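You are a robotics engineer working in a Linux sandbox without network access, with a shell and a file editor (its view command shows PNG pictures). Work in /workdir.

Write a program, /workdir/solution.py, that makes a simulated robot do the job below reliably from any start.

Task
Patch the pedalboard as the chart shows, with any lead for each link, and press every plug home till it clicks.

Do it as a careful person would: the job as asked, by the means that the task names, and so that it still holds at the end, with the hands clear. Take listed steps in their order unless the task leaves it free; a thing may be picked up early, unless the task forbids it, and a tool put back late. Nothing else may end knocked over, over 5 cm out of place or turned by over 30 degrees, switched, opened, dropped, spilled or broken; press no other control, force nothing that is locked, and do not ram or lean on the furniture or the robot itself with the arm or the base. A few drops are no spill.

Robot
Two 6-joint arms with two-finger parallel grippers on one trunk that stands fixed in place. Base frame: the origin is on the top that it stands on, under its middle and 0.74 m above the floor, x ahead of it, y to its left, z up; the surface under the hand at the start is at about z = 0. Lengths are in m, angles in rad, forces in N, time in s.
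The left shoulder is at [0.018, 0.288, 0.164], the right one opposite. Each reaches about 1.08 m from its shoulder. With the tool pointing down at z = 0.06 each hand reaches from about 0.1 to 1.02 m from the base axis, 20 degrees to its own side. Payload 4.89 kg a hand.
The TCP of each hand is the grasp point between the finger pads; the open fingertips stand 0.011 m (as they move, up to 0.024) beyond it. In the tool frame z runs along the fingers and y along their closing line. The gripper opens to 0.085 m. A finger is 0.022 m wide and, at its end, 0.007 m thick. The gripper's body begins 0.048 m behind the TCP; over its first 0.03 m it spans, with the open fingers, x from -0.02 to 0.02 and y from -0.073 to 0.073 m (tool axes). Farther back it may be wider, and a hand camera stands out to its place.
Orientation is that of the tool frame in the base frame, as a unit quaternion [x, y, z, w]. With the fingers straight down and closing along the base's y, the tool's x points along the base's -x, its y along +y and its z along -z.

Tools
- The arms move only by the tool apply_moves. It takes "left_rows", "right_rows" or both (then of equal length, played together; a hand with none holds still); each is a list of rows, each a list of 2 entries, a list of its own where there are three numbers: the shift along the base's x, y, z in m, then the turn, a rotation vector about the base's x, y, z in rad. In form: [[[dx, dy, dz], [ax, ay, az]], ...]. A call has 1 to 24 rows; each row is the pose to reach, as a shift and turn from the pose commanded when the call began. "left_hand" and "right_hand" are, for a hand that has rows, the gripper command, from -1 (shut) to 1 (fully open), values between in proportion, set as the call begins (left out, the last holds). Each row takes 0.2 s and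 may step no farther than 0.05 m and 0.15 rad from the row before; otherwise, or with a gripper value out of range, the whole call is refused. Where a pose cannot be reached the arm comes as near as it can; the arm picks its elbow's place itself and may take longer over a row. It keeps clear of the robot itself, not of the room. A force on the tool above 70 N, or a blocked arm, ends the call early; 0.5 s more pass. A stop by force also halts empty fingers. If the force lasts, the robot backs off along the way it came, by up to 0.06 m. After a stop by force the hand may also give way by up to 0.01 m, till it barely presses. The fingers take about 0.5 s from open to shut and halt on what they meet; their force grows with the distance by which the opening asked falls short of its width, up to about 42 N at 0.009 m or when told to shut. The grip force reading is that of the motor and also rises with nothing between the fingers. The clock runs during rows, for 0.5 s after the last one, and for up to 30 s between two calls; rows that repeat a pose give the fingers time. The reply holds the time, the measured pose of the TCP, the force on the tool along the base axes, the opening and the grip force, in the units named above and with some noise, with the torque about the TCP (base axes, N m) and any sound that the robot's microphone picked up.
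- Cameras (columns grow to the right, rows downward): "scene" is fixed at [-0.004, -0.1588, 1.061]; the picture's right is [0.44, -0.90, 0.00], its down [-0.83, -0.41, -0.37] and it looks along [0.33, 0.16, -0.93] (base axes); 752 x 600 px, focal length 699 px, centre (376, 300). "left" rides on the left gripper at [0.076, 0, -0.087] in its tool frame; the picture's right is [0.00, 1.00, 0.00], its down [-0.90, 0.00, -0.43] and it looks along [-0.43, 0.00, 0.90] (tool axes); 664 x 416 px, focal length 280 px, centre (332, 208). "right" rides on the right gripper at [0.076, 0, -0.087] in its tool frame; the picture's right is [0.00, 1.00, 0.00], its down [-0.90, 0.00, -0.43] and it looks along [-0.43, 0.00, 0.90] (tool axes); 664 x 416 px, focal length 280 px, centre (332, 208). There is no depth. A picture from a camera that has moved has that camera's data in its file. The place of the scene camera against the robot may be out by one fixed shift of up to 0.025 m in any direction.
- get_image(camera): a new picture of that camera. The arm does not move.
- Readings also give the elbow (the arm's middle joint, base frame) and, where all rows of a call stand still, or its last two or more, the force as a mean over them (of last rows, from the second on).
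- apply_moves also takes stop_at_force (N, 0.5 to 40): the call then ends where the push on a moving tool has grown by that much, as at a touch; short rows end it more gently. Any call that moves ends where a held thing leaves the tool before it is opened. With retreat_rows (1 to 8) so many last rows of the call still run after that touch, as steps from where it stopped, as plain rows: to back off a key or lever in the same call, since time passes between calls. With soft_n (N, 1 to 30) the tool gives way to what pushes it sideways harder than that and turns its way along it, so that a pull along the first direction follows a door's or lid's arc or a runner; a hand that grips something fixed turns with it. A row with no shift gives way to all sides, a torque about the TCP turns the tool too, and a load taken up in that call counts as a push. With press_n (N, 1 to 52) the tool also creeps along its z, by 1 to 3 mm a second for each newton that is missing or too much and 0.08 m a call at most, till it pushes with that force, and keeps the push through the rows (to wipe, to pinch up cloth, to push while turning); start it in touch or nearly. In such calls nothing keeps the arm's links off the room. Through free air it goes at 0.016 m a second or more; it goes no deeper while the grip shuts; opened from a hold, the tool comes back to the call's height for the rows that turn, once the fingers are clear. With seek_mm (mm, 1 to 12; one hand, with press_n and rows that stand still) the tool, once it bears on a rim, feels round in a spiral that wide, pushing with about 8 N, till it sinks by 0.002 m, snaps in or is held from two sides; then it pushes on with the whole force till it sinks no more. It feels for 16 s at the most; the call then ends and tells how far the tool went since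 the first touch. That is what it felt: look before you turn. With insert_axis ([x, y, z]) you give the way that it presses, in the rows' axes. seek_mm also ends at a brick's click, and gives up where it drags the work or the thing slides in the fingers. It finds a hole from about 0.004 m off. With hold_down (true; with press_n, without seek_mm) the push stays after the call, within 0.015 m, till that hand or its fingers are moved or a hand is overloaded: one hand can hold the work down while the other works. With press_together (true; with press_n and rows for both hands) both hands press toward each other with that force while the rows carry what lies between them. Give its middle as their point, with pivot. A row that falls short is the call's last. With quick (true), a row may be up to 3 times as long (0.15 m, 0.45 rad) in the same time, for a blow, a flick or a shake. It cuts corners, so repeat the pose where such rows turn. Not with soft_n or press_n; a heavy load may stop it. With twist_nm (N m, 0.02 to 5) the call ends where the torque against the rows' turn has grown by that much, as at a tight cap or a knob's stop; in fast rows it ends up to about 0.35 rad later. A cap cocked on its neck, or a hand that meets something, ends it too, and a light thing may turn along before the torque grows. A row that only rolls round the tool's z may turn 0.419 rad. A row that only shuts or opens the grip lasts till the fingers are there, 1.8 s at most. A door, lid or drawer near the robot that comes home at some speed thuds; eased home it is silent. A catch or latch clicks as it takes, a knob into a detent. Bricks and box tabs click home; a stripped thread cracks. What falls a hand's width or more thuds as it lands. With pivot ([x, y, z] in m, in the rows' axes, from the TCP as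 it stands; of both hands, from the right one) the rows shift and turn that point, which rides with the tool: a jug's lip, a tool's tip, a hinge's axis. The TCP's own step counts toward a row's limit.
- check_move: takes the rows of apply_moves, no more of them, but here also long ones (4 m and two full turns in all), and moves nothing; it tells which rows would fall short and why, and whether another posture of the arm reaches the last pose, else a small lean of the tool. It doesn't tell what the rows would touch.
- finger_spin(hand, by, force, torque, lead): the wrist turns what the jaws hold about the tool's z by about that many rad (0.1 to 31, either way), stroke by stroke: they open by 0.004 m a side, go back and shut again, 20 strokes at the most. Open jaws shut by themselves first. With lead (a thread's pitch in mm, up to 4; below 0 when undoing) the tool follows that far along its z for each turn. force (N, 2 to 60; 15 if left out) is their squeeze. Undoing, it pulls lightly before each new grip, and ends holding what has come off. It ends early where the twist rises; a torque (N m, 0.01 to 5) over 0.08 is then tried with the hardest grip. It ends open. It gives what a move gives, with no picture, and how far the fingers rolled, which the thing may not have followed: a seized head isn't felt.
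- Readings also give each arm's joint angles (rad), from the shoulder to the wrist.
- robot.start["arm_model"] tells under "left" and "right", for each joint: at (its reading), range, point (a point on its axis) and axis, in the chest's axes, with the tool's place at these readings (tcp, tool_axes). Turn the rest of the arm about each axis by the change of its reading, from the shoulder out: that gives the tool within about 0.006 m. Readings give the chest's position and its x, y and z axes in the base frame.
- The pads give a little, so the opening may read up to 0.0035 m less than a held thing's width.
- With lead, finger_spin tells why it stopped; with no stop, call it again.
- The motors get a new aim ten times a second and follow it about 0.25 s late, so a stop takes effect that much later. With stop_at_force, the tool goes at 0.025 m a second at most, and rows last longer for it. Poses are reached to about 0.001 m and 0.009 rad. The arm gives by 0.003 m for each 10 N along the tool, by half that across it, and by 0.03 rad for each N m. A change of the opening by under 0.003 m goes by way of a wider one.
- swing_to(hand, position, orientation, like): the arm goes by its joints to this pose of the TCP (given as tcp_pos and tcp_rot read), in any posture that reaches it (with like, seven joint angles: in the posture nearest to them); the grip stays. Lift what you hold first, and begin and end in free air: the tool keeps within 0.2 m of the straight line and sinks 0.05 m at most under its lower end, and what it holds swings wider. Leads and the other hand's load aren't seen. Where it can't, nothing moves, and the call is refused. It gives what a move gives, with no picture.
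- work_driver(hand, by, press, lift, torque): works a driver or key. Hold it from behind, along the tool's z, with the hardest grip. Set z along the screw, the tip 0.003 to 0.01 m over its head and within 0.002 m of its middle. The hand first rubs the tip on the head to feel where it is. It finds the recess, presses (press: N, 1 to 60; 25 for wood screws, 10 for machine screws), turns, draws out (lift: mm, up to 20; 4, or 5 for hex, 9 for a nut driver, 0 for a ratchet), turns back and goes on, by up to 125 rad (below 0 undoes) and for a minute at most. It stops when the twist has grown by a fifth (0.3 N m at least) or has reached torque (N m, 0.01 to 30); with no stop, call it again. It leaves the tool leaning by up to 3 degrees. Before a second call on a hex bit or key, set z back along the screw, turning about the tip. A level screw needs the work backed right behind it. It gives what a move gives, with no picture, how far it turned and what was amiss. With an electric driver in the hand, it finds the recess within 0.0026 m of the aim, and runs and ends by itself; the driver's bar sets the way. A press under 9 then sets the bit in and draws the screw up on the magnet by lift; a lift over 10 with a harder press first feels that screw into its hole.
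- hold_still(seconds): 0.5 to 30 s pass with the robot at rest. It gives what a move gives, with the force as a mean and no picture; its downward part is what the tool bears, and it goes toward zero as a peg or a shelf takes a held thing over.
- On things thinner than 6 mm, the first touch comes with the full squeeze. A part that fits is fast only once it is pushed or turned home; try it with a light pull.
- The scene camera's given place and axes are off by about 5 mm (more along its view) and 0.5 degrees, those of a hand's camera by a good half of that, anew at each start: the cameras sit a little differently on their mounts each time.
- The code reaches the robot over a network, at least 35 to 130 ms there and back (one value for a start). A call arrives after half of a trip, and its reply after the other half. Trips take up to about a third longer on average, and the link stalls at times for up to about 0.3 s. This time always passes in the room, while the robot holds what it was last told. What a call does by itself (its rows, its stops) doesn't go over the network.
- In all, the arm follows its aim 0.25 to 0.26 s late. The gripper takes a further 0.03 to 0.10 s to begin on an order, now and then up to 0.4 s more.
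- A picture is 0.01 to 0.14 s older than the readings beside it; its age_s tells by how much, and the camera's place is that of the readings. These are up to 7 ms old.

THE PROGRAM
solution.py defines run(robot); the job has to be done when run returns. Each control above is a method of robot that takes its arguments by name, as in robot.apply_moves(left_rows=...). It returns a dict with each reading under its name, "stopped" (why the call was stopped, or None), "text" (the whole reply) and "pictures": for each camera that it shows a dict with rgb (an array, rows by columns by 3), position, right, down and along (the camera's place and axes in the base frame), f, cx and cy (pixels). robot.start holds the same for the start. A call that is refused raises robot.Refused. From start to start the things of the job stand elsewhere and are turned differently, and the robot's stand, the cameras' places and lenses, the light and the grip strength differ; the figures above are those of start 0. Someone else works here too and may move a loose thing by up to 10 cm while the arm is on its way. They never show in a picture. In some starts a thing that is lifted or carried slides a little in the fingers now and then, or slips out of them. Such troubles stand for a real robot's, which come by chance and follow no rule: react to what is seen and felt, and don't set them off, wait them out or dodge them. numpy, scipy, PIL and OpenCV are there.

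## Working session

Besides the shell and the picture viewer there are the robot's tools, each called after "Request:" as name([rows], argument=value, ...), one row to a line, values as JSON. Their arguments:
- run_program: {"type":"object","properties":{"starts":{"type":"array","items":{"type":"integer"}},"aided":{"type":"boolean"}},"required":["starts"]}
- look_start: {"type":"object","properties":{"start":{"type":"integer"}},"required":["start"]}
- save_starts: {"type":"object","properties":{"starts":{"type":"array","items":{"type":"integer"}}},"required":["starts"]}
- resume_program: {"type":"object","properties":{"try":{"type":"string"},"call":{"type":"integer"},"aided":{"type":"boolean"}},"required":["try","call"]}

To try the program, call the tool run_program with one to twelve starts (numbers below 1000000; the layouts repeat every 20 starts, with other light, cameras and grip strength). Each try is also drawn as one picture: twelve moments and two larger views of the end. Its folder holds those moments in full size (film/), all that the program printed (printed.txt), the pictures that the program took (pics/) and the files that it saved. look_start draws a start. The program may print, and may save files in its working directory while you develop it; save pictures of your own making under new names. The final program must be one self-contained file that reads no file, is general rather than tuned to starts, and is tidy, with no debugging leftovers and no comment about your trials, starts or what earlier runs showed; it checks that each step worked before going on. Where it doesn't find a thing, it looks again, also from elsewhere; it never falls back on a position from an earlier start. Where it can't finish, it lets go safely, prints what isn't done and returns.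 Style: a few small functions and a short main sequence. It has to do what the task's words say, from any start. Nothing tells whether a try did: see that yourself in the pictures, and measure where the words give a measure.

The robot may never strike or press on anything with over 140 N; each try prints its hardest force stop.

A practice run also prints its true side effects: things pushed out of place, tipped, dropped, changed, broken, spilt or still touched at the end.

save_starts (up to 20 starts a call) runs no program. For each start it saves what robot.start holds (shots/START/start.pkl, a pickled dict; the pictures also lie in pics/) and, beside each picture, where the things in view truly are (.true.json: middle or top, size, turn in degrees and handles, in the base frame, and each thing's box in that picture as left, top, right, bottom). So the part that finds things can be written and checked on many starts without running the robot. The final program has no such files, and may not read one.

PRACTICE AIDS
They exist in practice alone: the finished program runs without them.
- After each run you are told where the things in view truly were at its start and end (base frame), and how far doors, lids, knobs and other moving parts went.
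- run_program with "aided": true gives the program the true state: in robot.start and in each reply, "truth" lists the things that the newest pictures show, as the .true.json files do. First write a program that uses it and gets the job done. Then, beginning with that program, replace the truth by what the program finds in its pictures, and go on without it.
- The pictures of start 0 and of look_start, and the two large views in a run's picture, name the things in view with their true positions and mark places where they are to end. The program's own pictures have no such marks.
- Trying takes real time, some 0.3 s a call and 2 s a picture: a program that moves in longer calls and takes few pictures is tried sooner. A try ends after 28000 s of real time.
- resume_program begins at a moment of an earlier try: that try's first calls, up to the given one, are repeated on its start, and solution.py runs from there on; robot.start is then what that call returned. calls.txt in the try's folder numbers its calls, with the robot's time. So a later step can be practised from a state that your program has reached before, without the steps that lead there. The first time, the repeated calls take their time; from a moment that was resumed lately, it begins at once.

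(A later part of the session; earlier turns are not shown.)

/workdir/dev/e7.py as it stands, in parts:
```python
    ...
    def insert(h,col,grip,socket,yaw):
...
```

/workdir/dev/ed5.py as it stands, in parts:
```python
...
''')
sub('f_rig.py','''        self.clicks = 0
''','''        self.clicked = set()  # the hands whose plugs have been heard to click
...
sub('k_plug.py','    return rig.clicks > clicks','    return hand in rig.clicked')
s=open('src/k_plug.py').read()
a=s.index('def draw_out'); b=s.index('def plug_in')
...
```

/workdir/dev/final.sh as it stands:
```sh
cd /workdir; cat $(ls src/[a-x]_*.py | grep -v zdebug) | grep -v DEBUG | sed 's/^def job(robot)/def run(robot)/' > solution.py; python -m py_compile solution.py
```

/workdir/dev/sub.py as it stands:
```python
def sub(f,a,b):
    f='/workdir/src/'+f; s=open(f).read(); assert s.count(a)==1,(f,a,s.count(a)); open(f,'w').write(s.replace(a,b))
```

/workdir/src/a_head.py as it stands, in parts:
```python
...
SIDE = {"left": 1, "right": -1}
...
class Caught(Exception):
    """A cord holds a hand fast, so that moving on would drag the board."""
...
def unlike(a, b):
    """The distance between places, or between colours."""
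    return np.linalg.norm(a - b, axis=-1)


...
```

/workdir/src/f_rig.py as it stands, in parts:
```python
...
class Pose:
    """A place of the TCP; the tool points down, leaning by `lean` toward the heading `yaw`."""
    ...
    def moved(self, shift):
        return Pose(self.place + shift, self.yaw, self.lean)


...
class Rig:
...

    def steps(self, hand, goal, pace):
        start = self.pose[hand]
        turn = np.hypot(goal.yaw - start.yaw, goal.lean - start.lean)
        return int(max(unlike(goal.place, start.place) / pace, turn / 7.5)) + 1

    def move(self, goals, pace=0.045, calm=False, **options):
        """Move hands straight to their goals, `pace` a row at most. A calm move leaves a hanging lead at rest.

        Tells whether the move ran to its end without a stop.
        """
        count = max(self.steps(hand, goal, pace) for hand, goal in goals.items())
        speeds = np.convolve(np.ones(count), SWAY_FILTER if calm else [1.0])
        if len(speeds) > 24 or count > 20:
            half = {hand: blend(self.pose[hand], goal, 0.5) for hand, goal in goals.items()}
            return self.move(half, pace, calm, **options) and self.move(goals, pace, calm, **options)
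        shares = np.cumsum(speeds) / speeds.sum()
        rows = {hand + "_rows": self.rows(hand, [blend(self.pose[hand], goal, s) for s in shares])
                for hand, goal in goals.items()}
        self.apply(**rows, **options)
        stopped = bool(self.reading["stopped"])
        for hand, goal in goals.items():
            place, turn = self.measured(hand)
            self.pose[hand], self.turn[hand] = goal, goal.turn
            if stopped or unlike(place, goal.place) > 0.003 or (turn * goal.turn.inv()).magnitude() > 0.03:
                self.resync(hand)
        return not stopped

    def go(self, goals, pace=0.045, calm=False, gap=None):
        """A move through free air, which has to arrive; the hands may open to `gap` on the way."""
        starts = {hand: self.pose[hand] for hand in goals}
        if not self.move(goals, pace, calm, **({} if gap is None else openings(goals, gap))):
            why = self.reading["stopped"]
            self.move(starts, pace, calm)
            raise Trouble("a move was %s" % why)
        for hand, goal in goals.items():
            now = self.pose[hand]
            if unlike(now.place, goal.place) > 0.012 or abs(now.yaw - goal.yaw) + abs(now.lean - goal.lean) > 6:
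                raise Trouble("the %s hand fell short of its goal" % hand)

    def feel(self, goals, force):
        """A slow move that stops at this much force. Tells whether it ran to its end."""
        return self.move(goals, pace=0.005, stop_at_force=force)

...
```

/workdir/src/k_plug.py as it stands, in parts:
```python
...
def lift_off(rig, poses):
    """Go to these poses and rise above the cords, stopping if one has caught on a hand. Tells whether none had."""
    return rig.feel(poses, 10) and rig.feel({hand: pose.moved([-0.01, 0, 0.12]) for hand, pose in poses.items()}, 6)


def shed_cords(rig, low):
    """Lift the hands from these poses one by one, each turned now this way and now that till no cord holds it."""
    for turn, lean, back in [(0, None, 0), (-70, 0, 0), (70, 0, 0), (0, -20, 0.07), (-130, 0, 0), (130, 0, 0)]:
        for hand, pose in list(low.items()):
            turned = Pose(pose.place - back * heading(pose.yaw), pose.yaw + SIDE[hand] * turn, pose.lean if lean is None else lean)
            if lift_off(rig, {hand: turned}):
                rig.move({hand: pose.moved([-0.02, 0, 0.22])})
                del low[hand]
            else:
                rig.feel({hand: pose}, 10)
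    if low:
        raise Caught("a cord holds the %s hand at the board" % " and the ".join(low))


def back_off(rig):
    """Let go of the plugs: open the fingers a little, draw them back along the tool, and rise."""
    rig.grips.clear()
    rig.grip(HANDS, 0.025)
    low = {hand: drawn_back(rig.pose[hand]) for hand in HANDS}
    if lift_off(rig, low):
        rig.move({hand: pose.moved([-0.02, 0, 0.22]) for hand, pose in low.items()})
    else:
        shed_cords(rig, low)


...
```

View /workdir/dev/a.png

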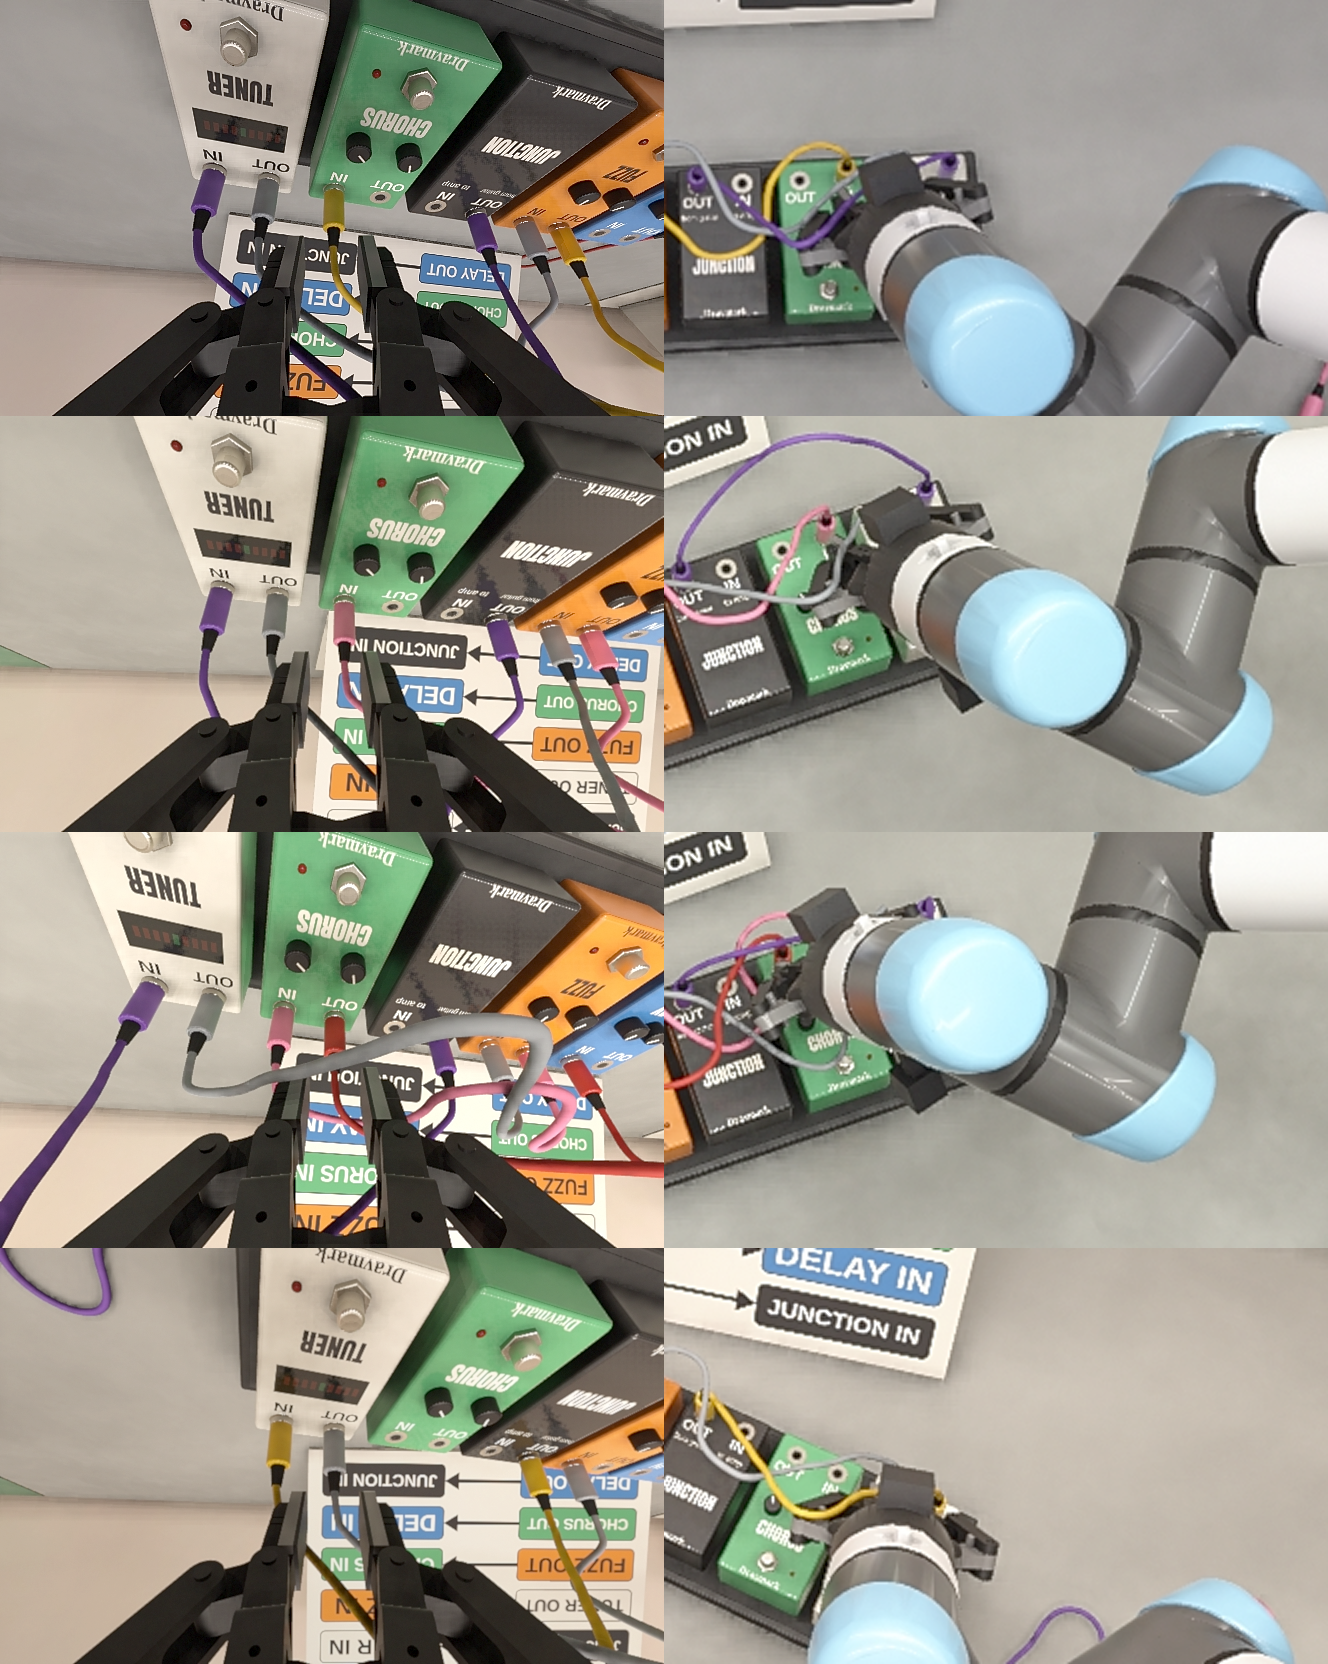

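```bash
cd /workdir; cat > dev/ed7.py <<'E'
import sys; sys.path.insert(0,'dev')
from sub import sub
sub('f_rig.py','''    def steps(self, hand, goal, pace):
        start = self.pose[hand]
        turn = np.hypot(goal.yaw - start.yaw, goal.lean - start.lean)
        return int(max(unlike(goal.place, start.place) / pace, turn / 7.5)) + 1
''','''    def steps(self, goals, pace):
        """How many rows it takes to bring the hands to these goals."""
        pairs = [(self.pose[hand], goal) for hand, goal in goals.items()]
        return int(max(max(unlike(a.place, b.place) / pace, np.hypot(a.yaw - b.yaw, a.lean - b.lean) / 7.5) for a, b in pairs)) + 1
''')
sub('f_rig.py','''        count = max(self.steps(hand, goal, pace) for hand, goal in goals.items())
''','''        count = self.steps(goals, pace)
''')
sub('f_rig.py','''            return self.move(half, pace, calm, **options) and self.move(goals, pace, calm, **options)
''','''            self.move(half, pace, calm, **options)
            nearer = not self.reading["stopped"] and self.steps(goals, pace) < count
            return nearer and self.move(goals, pace, calm, **options)
''')
sub('f_rig.py','''            why = self.reading["stopped"]
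''','''            why = self.reading["stopped"] or "out of reach"
''')
s=open('src/k_plug.py').read()
a=s.index('def shed_cords'); b=s.index('def back_off')
s=s[:a]+'''def shed_cords(rig, low):
    """Lift the hands from these poses one by one. Where a cord lies over a knuckle, the hand turns it out from under the cord."""
    for turn in (0, -70, 70, -130, 130):
        for hand, pose in list(low.items()):
            if lift_off(rig, {hand: Pose(pose.place, pose.yaw + SIDE[hand] * turn) if turn else pose}):
                rig.move({hand: pose.moved([-0.02, 0, 0.22])})
                del low[hand]
            else:
                rig.feel({hand: pose}, 10)
    if low:
        raise Caught("a cord holds the %s hand at the board" % " and the ".join(low))


'''+s[b:]
open('src/k_plug.py','w').write(s)
E
python dev/ed7.py; grep -n "steps(" src/*.py; sed -n 690,699p runs/037_start1/log.txt | cut -c1-330; grep -n "inward" runs/037_start1/log.txt
```

```text
src/f_rig.py:86:    def steps(self, goals, pace):
src/f_rig.py:96:        count = self.steps(goals, pace)
src/f_rig.py:101:            nearer = not self.reading["stopped"] and self.steps(goals, pace) < count
578 t819.1 r1244 press apply_moves {'left_rows': 7, 'stop_at_force': 28} stopped in row 7 (left hand): the force on the tool changed by as much as was asked; the commanded pose now lies on the row's line, as far along as the tool got ['heard: snap', "stopped in row 7 (left hand): the force on the tool changed by as much as was a
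578 t819.1 r1244 home depth 0.030512251889313315 True
579 t819.9 r1246 press apply_moves {'left_rows': 1}   | l [0.3393 0.2892 0.0986] F[3.0, 0.8, -0.2] g0.0139
580 t821.2 r1249 press apply_moves {'left_rows': 2, 'stop_at_force': 22} stopped in row 2 (left hand): the force on the tool changed by as much as was asked; the commanded pose now lies on the row's line, as far along as the tool got ["stopped in row 2 (left hand): the force on the tool changed by as much as was asked; the comma
580 t821.2 r1249 home depth 0.030612251889313304 True
581 t822.1 r1251 press apply_moves {'left_rows': 1}   | l [0.3396 0.2892 0.0986] F[1.5, -1.1, -0.1] g0.0139
582 t823.6 r1254 back_off apply_moves {'left_hand': -0.4117647058823529, 'right_hand': -0.4117647058823529, 'left_rows': 3, 'right_rows': 3}   | l [0.3389 0.2883 0.0985] F[-0.5, -0.3, -0.2] g0.0243 | r [0.3395 0.0932 0.0957] F[0.0, 0.2, 2.3] g0.0242
583 t826.6 r1259 back_off apply_moves {'left_rows': 13, 'right_rows': 13, 'stop_at_force': 10}  ['right hand out of reach, approached as far as the arm can: row 12 (row 12: the arm would meet the other arm; short by 0.004 m and 0.0 rad)'] | l [0.3274 0.323  0.1402] F[-0.1, -0.6, -0.4] g0.0243 | r [0.3048 0.1002 0.1318] F[0.3, -0
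584 t827.5 r1259 lift_off apply_moves {'right_rows': 2, 'stop_at_force': 10}  ['right hand out of reach, approached as far as the arm can: row 1 (row 1: the arm would meet the other arm; short by 0.004 m and 0.0 rad)'] | r [0.3049 0.1002 0.1317] F[-0.3, -0.7, 0.1] g0.0242
585 t828.3 r1260 lift_off apply_moves {'right_rows': 13, 'stop_at_force': 6}  ['right hand out of reach, approached as far as the arm can: row 1 (row 1: the arm would meet the other arm; short by 0.005 m and 0.0 rad)'] | r [0.3049 0.1002 0.1317] F[0.3, 0.3, 0.4] g0.0242
113:99 t131.6 r218 inward (15, 15) 0.015
225:188 t253.7 r388 inward (0, 15) 0.015
364:301 t441.2 r649 inward (15, 15) 0.015
493:410 t592.2 r892 inward (-15, 30) 0.015
664:558 t792.4 r1191 inward (75, -15) 0.015
```

```bash
cd /workdir; for f in runs/02[5-9]*/log.txt runs/030*/log.txt runs/03[67]*/log.txt; do s=${f#*start}; s=${s%/*}; echo "L$((s%20)) ${f:5:3}: $(grep -h ' inward' $f | cut -d' ' -f5- | tr -d ' ' | sed 's/(15,15)0.015/./; s/(15,15)/./' | tr '\n' ' ')"; done | sort -V | grep "(" | cut -c1-150
```

```text
L0 029: (15,0) . . (-15,30) (-30,30) 
L1 037: . (0,15)0.015 . (-15,30)0.015 (75,-15)0.015 
L3 036: . . . (-15,30)0.015 . 
L3 037: . . (0,15)0.015 (0,15)0.015 (-15,30)0.015 
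L9 029: (15,0) (15,0) . . (-15,30) 
L9 030: (15,0) (15,0) . . . 
L10 029: . . (0,15) . (-15,30) 
L10 037: . . . (0,15)0.015 (-15,30)0.015 
L11 029: (15,0) (15,0) . . . 
L11 030: (30,-15) (15,0) . . . 
L12 030: . . . (0,15) (-15,30) 
L12 036: . . . (0,15)0.015 (-15,30)0.015 
L13 030: (15,0) . . (0,15) . 
L14 029: . (0,15) (-15,30) (-30,30) (-30,30) 
L17 036: . . . (0,15)0.015 (45,0)0.015 
L17 037: . . . (0,15)0.015 (45,0)0.015 
```

```bash
cd /workdir; sh dev/final.sh; wc -l solution.py; grep -n "DEBUG\|print(" solution.py | cut -c1-150; sed -n '/^# -* pictures/,/^# -* the robot/p' solution.py | head -420; grep -n "^# ---" solution.py
```

```text
1364 solution.py
692:            print("Looking again:", trouble)
1334:            print("Trying again:", trouble)
1344:            print("Trying again:", trouble)
1346:    print("Not done: the hands have let go, but could not be brought to rest.")
1353:        print("Not done: no link is made, as the board or its chart could not be made out.")
1362:        print("Not done: the hands are not clear, as %s." % caught)
1364:        print("Not done: OUT of pedal %d to IN of pedal %d, counted from the left." % (out // 2 + 1, into // 2 + 1))
# ---------------------------------------------------------------- pictures

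class View:
    """A picture and the place of its camera, corrected for how the camera sits on its mount."""

    def __init__(self, camera, picture, mount=np.zeros(6)):
        self.camera = camera
        self.image = np.log(np.asarray(picture["rgb"], np.float32) + 15)
        self.f = picture["f"]
        self.centre = np.array([picture["cx"], picture["cy"]]) - 0.5
        self.told_place = np.array(picture["position"])
        self.told_axes = Rotation.from_matrix([picture[k] for k in ("right", "down", "along")]).as_matrix()
        self.correct(mount)

    def correct(self, mount):
        self.place = self.told_place + mount[:3] @ self.told_axes
        self.axes = Rotation.from_rotvec(mount[3:]).as_matrix() @ self.told_axes

    def project(self, points):
        local = (points - self.place) @ self.axes.T
        return self.centre + self.f * local[..., :2] / np.maximum(local[..., 2:], 1e-3)

    def shows(self, points):
        """Which points lie in the picture and clear of the camera's own open fingers."""
        pixels = self.project(points)
        inside = np.all((pixels > 2) & (pixels < np.array(self.image.shape[1::-1]) - 3), -1)
        across, down = np.moveaxis((pixels - self.centre) / self.f, -1, 0)
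        finger = (abs(across) > 0.35) & (down > np.maximum(0.14, 0.5 * abs(across) - 0.12)) | (down > 0.66)
        return inside & ~finger

    def colours(self, points):
        """The logarithms of the colours at which these points in space appear."""
        pixels = self.project(points).astype(np.float32)
        flat = pixels.reshape(-1, 2)
        padded = np.resize(flat, (-(-len(flat) // 1024), 1024, 2))
        found = cv2.remap(self.image, padded, None, cv2.INTER_LINEAR, borderMode=cv2.BORDER_REPLICATE)
        return found.reshape(-1, 3)[:len(flat)].reshape(*pixels.shape[:-1], 3)


def level_patch(centre, half_x, half_y, step):
    """Points of a level grid, indexed by x and y."""
    xs, ys = span(half_x, step), span(half_y, step)
    return centre + grid(xs, ys, [0.0]).reshape(len(xs), len(ys), 3)


def disc_mean(image, radius):
    size = int(radius) + 1
    kernel = np.clip(radius + 0.5 - np.hypot(*np.mgrid[-size:size + 1, -size:size + 1]), 0, 1)
    return cv2.filter2D(image, -1, kernel / kernel.sum(), borderType=cv2.BORDER_REPLICATE)


def shifted(image, offset):
    """The image as read at an offset (rows, columns) from each pixel."""
    return np.roll(image, -np.round(offset[:2]).astype(int), (0, 1))


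def dark_spots(view, points, step, inner, outer):
    """How much darker each point of a grid is than nearly all of a circle round it."""
    light = view.colours(points).mean(-1)
    smooth = disc_mean(light, 0.001 / step)
    circle = np.sort([shifted(smooth, heading(a) * outer / step) for a in range(0, 360, 30)], 0)
    return np.clip(circle[1] - disc_mean(light, inner / step), 0, None) * view.shows(points)


def climb(score, start, steps, rounds=4):
    """Maximise score(rows of parameters) near start, on ever finer grids."""
    moves = grid(*[(0, -1, 1)] * len(start)) * steps
    for _ in range(rounds):
        for _ in range(8):
            scores = score(start + moves)
            start = start + moves[scores.argmax()]
            if scores.argmax() == 0:
                break
        moves = moves / 2
    return start, scores.max()


def best(rows, scores, count):
    return rows[np.argsort(-scores)[:count]]


def softly(x, half):
    """Rises from 0 toward 1, and is a half at x = half."""
    x = np.maximum(x, 0)
    return x / (x + half)


# ---------------------------------------------------------------- the board and the chart

@dataclass
class Board:
    middle: np.ndarray  # of the row of sockets
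    yaw: float

    @property
    def sockets(self):
        """OUT and IN of each pedal, from left to right."""
        return self.at(0.0, SOCKET_ROW)

    def at(self, ahead, left):
        return self.middle + np.multiply.outer(ahead, heading(self.yaw)) + np.multiply.outer(left, heading(self.yaw + 90))

    def distance(self, points):
        """How far points lie outside the board's outline, as seen from above."""
        offset = points - self.at(-0.044, 0.0)
        ahead, left = abs(offset @ heading(self.yaw)) - 0.075, abs(offset @ heading(self.yaw + 90)) - 0.205
        return np.hypot(np.maximum(ahead, 0), np.maximum(left, 0))


def find_board(views, row=SOCKET_ROW):
    """The board, by the row of its empty sockets in pictures from above; or None."""
    step = 0.001
    points = level_patch(np.array([0.38, 0.0, SOCKET_Z]), 0.28, 0.42, step)
    holes = np.max([dark_spots(view, points, step, 0.002, 0.0057) for view in views], 0)
    holes = cv2.dilate(np.minimum(holes, 0.5).astype(np.float32), np.ones((5, 5)))
    holes = cv2.GaussianBlur(holes, None, 1.0)[::2, ::2]
    top, board = 0.33, None
    for yaw in span(45, 0.5):
        score = sum(shifted(holes, heading(yaw + 90) * s / (2 * step)) for s in row) / len(row)
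        if score.max() > top:
            top, board = score.max(), Board(points[::2, ::2].reshape(-1, 3)[score.argmax()], yaw)
    return board


def find_hole(view, near, reach):
    """The middle of the empty socket within reach of a point, or None."""
    step = 0.0004
    points = level_patch(near, reach + 0.008, reach + 0.008, step)
    holes = dark_spots(view, points, step, 0.002, 0.0057) * (np.linalg.norm(points - near, axis=-1) < reach)
    if holes.max() < 0.35:
        return None
    hole = points.reshape(-1, 3)[holes.argmax()]
    for _ in range(3):
        points = level_patch(hole, 0.006, 0.006, step / 2)
        radius = np.linalg.norm(points - hole, axis=-1)
        light = view.colours(points).mean(-1)
        dark, ring = np.median(light[radius < 0.002]), np.percentile(light[abs(radius - 0.0055) < 0.0005], 25)
        weight = np.clip((ring - light) / max(ring - dark, 0.1) * 2 - 0.4, 0, 1) * (radius < 0.0052)
        if not weight.any():
            return None
        hole = np.average(points.reshape(-1, 3), 0, weight.ravel())
    return hole if view.shows(points).all() else None


def fit_board(views, board, reach):
    """Fit the board's place and both hand cameras' mounts to the sockets seen within reach of their supposed places."""
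    seen = []
    for view in views:
        holes = {i: find_hole(view, socket, reach) for i, socket in enumerate(board.sockets) if view.shows(socket)}
        holes = {i: hole for i, hole in holes.items() if hole is not None}
        if holes:
            seen.append((view, list(holes), view.project(np.array(list(holes.values())))))

    def unpack(p):
        return Board(p[:3], p[3]), dict(zip(HANDS, p[4:].reshape(2, 6)))

    def misses(p):
        fitted, mounts = unpack(p)
        for view, _, _ in seen:
            view.correct(mounts[view.camera])
        pixels = [(view.project(fitted.sockets[which]) - at).ravel() / 0.3 for view, which, at in seen]
        return np.concatenate([*pixels, p[4:] / np.tile([0.004] * 3 + [0.008] * 3, 2), [(p[2] - SOCKET_Z) / 0.002]])

    fit = least_squares(misses, np.r_[board.middle, board.yaw, np.zeros(12)], loss="soft_l1",
                        x_scale=np.r_[[0.001] * 3, 0.3, [0.002] * 12])
    count = len(fit.fun) - 13
    if count < 40 or np.median(abs(fit.fun[:count])) > 2:
        raise Trouble("the pictures don't agree on the sockets")
    return unpack(fit.x)


def chart_points(places, up, left):
    """Points on the chart's sloping face, for rows of (x, y, yaw) of the middle of its foot."""
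    foot = places[:, None, :] * [1, 1, 0]
    ahead, across = heading(places[:, None, 2]), heading(places[:, None, 2] + 90)
    return foot + up.reshape(-1, 1) * (0.485 * ahead + 0.875 * UP) + left.reshape(-1, 1) * across


def label_points(places, ups, lefts):
    """Points round the middle of each label, indexed by place, label (from the top row down, OUT then IN) and point."""
    row, column, up, left = grid(0.246 - 0.052 * np.arange(PEDALS), [0.12, -0.12], ups, lefts).T
    return chart_points(places, row + up, column + left).reshape(len(places), 2 * PEDALS, -1, 3)


def chart_score(view, places):
    """How well the picture shows bright paper all round coloured labels."""
    inside = np.concatenate([label_points(places, [-0.013, 0.013], [-0.04, 0.04]), label_points(places, [0.013], [-0.064, 0.064])], 2)
    around = np.concatenate([label_points(places, [-0.026, 0.026], [-0.04, 0.04]), label_points(places, [0.013], [-0.081, 0.081])], 2)
    darker = (view.colours(around) - view.colours(inside)).max(-1)
    return (softly(darker, 0.4) * view.shows(inside) * view.shows(around)).mean((1, 2))


def label_colours(view, place):
    """The colours of the labels against their paper, NaN for those out of sight."""
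    inside = label_points(place[None], [-0.0145, 0.0145], span(0.06, 0.01))[0]
    paper = label_points(place[None], [-0.026, 0.026], span(0.06, 0.01))[0]
    shown = view.shows(inside) & view.shows(paper)
    against = view.colours(inside) - view.colours(paper)
    return np.array([np.median(c[s], 0) if s.sum() > 6 else [np.nan] * 3 for c, s in zip(against, shown)])


def pedal_colours(views, board):
    points = np.array([board.at(*grid([-0.003, 0, 0.003], y + np.array([-0.003, 0, 0.003])).T) for y in SOCKET_ROW.reshape(-1, 2).mean(1)])
    colours = [np.median(view.colours(points), 1) for view in views if view.shows(points).all()]
    if not colours:
        raise Trouble("no picture shows all pedals")
    return np.median([c - c.mean(0) for c in colours], 0)


def read_chart(views, pedals):
    """The chart's place and its links as (OUT socket, IN socket), by the labels' colours."""
    places = grid(np.arange(0.3, 0.7, 0.008), span(0.3, 0.02), span(20, 5))
    readings = []
    for view in views:
        scores = np.concatenate([chart_score(view, part) for part in np.array_split(places, 8)])
        tops = [climb(lambda p: chart_score(view, p), place, [0.004, 0.008, 2]) for place in best(places, scores, 8)]
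        place, score = max(tops, key=lambda top: top[1])
        if score > 0.25:
            readings.append((score, place, label_colours(view, place)))
    if not readings:
        raise Trouble("the chart is not in sight")
    labels = np.ma.median(np.ma.masked_invalid([colours for _, _, colours in readings]), 0).filled(np.nan)
    columns = []
    for column in (labels[0::2], labels[1::2]):
        misfits = unlike((column - column.mean(0))[:, None], pedals)
        if np.isnan(misfits).any() or len(set(misfits.argmin(1))) < PEDALS:
            raise Trouble("the chart's labels don't match the pedals")
        columns.append(misfits.argmin(1))
    return max(readings, key=lambda r: r[0])[1], [(2 * out, 2 * into + 1) for out, into in zip(*columns)]


# ---------------------------------------------------------------- plugs

@dataclass
class Plug:
    middle: np.ndarray  # of the barrel
    axis: np.ndarray  # from the tip toward the cord
    score: float = 0.0

    def at(self, along):
        return self.middle + np.multiply.outer(along, self.axis)


class Sampler:
    """Reads a picture on many supposed plugs at once, at places in mm: along, across and toward the camera."""

    def __init__(self, view, middles, axes):
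        across = unit(np.cross(axes, middles - view.place))
        self.view, self.middles, self.frames = view, middles, np.stack([axes, across, np.cross(axes, across)], 1)

    def at(self, places):
        return self.view.colours(self.middles[:, None] + places / 1000 @ self.frames)

    def __call__(self, along, across):
        return self.at(grid(np.atleast_1d(along), np.atleast_1d(across), [0])).reshape(-1, np.size(along), np.size(across), 3)


def plug_score(view, middles, axes):
    """How much the picture shows a smooth barrel between a black boot and a thin shaft, from 0 to 1."""
    read = Sampler(view, middles, axes)
    barrel, boot, shaft = [-8, -3, 2, 7, 12], [19, 22, 25], [-22, -28, -34, -40]
    core = read(barrel, [-3, 0, 3])
    rough = unlike(core, core.mean(1, keepdims=True)).mean((1, 2)) + 0.3 * unlike(core[:, :, 1], core.mean(2)).mean(1)
    sides = np.maximum(unlike(read(barrel, [-5, 5]), read(barrel, [-9, 9])),
                       unlike(read(barrel, [-4, 4]), read(barrel, [-7.5, 7.5]))).mean(1).min(1)
    black = read(boot, 0).mean(-1)[..., 0]
    beside = (read(boot, [-7.5, 7.5]).mean(-1).min(2) - black).mean(1)
    ends = read([13, 31], 0).max(-1)[..., 0] - read([19, 25], 0).max(-1)[..., 0]
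    thin = unlike(read(shaft, [-1, 1]), read(shaft, [-4.5, 4.5])).mean(1).min(1)
    metal = unlike(read([-12, -14, -16, -19, -23], 0), core[:, :, 1:2].mean(1, keepdims=True)).max((1, 2))
    around = read([-52, -38, -31, -24, 22, 28], [-8, 8]).reshape(len(middles), -1, 3)
    busy = unlike(around, np.median(around, 1, keepdims=True)).mean(1)
    return (softly(sides, 0.1) * softly(beside, 0.25) * softly(ends, 0.25).prod(1) * softly(thin, 0.06) * softly(metal, 0.1)
            / (1 + (rough / 0.12) ** 2) / (1 + (busy / 0.6) ** 2)) ** 0.5


def lying_plugs(view, centre, half_x, half_y, height=0.007):
    """The plugs that lie level at this height in a patch of the picture, the clearest first."""
    step = 0.0015
    points = level_patch(np.r_[centre[:2], height], half_x, half_y, step)
    spots = dark_spots(view, points, step, 0.002, 0.0095).astype(np.float32)
    peaks = (spots == cv2.dilate(spots, np.ones((7, 7)))) & (spots > 0.3)
    plugs = []

    def score(p):
        return plug_score(view, np.c_[p[:, :2], np.full(len(p), height)], heading(p[:, 2]))

    for boot in best(points[peaks], spots[peaks], 50):
        yaw, back = grid(span(180, 6), [0.019, 0.022, 0.025]).T
        guesses = np.c_[(boot - back[:, None] * heading(yaw))[:, :2], yaw]
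        scores = score(guesses)
        if scores.max() > 0.25:
            p, top = climb(score, guesses[scores.argmax()], [0.001, 0.001, 3], 3)
            plugs.append(Plug(np.r_[p[:2], height], heading(p[2]), top))
    return distinct([plug for plug in plugs if view.shows(plug.at(np.array([-0.04, 0.03]))).all()])


def distinct(plugs):
    """The best of the plugs found at each place, the clearest first."""
    kept = []
    for plug in sorted(plugs, key=lambda plug: -plug.score):
        if all(unlike(plug.at(along), other.at(along)) > 0.012 for other in kept for along in (0.0, 0.022)):
            kept.append(plug)
    return kept


def flanks(alongs, radii):
    """Points (along, across, toward) on both sides of a round part, each with the way across its edge."""
    return [(a, side * r, 0, 0, side, 0) for a, r in np.broadcast(alongs, radii) for side in (1, -1)]


def rim(along, radius, acrosses):
    return [(along, b, np.sqrt(radius ** 2 - b ** 2), -1, 0, 0) for b in acrosses]


SHAFT_OUTLINE = np.array(flanks(np.arange(-42, -21, 3), 3.17) + rim(-46, 1.2, [-1.2, -0.4, 0.4, 1.2])
                         + rim(-16, 6.8, [-5.5, -4.8, 4.8, 5.5]) + flanks([-14.5, -12.5], 7))
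WHOLE_OUTLINE = np.array([*SHAFT_OUTLINE, *flanks(np.arange(-10, 15, 2), 6.8), *flanks([19, 22, 25], [4.1, 3.7, 3.3]),
                          *rim(16, 4.5, [-3, -1, 1, 3]), *rim(27.7, 2.2, [-1, 1]), *rim(-11, 7, [-3, 0, 3])])


def outline_score(view, middles, axes, outline, reach):
    """How much the colour changes across the outline, within `reach` mm to each side; from 0 to 1."""
    read = Sampler(view, middles, axes)
    inner, outer = (np.exp(read.at(outline[:, :3] + side * reach * outline[:, 3:])) for side in (-1, 1))
    return softly(unlike(inner, outer), 30).mean(1)


def hanging_score(view, middles, axes):
    """How much the picture shows a smooth barrel under a black boot, whatever is behind them."""
    read = Sampler(view, middles, axes)
    barrel = [-9, -5, -1, 3, 7]
    core = read(barrel, [-4, 0, 4])
    rough = unlike(core, core.mean(1, keepdims=True)).mean((1, 2)) + 0.3 * unlike(core[:, :, 1], core.mean(2)).mean(1)
    sides = unlike(read(barrel, [-5, 5]), read(barrel, [-9, 9])).mean(1).min(1)
    black = read([17, 20, 24], 0).max(-1).max((1, 2))
    beside = read([20, 23, 26], [-7, 7]).max(-1).mean(1).min(1) - black
    ends = np.c_[core.max(-1).mean((1, 2)), read(31, 0).max((1, 2, 3))] - black[:, None]
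    return (softly(sides, 0.1) * softly(beside, 0.3) * softly(ends, 0.3).prod(1) / (1 + (rough / 0.15) ** 2)) ** 0.5


def hanging_plug(view, near, reach):
    """The plug that hangs tip down within reach of a point, or None. A kinked cord may tilt it by 40 degrees."""
    sight = unit(near - view.place)
    across = unit(np.cross(UP, sight))
    level = np.array([across, np.cross(across, UP)])
    frame = np.array([across, np.cross(sight, across)])

    def plugs(p):
        """From rows of: the boot's place across and up as seen at the near point, extra distance as a share, and two tilts."""
        boots = view.place + (near + 0.02 * UP + p[:, :2] @ frame - view.place) * (1 + p[:, 2:3])
        axes = unit(UP + p[:, 3:] @ level)
        return boots - 0.02 * axes, axes

    def rough(p):
        return hanging_score(view, *plugs(p))

    def fine(p, width):
        return outline_score(view, *plugs(p), WHOLE_OUTLINE, width) - 0.05 * p[:, 4] ** 2

    places = grid(span(reach, 0.002), span(reach, 0.003), [0.0], [0.0], [0.0])
    boots = Sampler(view, *plugs(places))([19, 22], 0).max((1, 2, 3))
    places = places[(boots < np.percentile(boots, 35)) & view.shows(plugs(places)[0] + 0.025 * UP)]
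    found = []
    for away in (0.0, -0.6):
        guesses = (places[:, None] + grid([0], [0], [-0.25, 0, 0.25], span(0.8, 0.16), [away])).reshape(-1, 5)
        scores = np.concatenate([rough(part) for part in np.array_split(guesses, 10)])
        for p in best(guesses, scores, 4):
            p = np.r_[climb(lambda p: rough(np.c_[p, np.full(len(p), away)]), p[:4], [0.001, 0.001, 0.06, 0.06], 2)[0], away]
            for width in (1.5, 0.7):
                p, edges = climb(lambda p: fine(p, width), p, np.array([0.0005, 0.0007, 0.025, 0.025, 0.08]) * width, 2)
            if abs(p[2]) < 0.45:
                found.append(Plug(*[part[0] for part in plugs(p[None])], np.sqrt(max(edges, 0) * rough(p[None])[0])))
    return max([plug for plug in found if plug.score > 0.45], key=lambda plug: plug.score, default=None)


def shaft_score(view, middles, axes):
    """How much the picture shows a shaft and the barrel's shoulder, dark against a bright wall."""
    read = Sampler(view, middles, axes)
    shaft = read([-42, -36, -30, -24], [-5.5, 0, 5.5]).mean(-1)
    beside = (shaft[:, :, ::2].min(2) - shaft[:, :, 1]).min(1)
    tip = read([-49, -43], 0).mean(-1)[..., 0]
    shoulder = read([-19.5, -14], [-5.2, 5.2]).mean(-1)
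    return softly(beside, 0.1) * softly(tip[:, 0] - tip[:, 1], 0.1) * (0.5 + softly(shoulder[:, 0] - shoulder[:, 1], 0.1).mean(1) / 2)


def plugs_in_view(view):
    """The plugs on the table round the middle of a picture taken from above."""
    along = view.axes[2]
    return lying_plugs(view, view.place - along * view.place[2] / along[2], 0.28, 0.36)


def agreed(sightings):
    """From the plugs seen in each of several pictures, the likely ones, scored by their two best pictures."""
    plugs = []
    for plug in itertools.chain(*sightings):
        scores = sorted(max([other.score for other in seen if unlike(other.middle, plug.middle) < 0.014 and other.axis @ plug.axis > 0.9], default=0)
                        for seen in sightings)
        if plug.score == scores[-1] > 0.4:
            plugs.append(Plug(plug.middle, plug.axis, plug.score + 0.3 * scores[-2]))
    return distinct(plugs)


# ---------------------------------------------------------------- the robot
84:# ---------------------------------------------------------------- pictures
171:# ---------------------------------------------------------------- the board and the chart
315:# ---------------------------------------------------------------- plugs
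487:# ---------------------------------------------------------------- the robot
629:# ---------------------------------------------------------------- looking round
753:# ---------------------------------------------------------------- how a hand holds a plug
817:# ---------------------------------------------------------------- lifting a lead off the table
979:# ---------------------------------------------------------------- passing a lead from hand to hand
1092:# ---------------------------------------------------------------- plugging in
1272:# ---------------------------------------------------------------- the job
```

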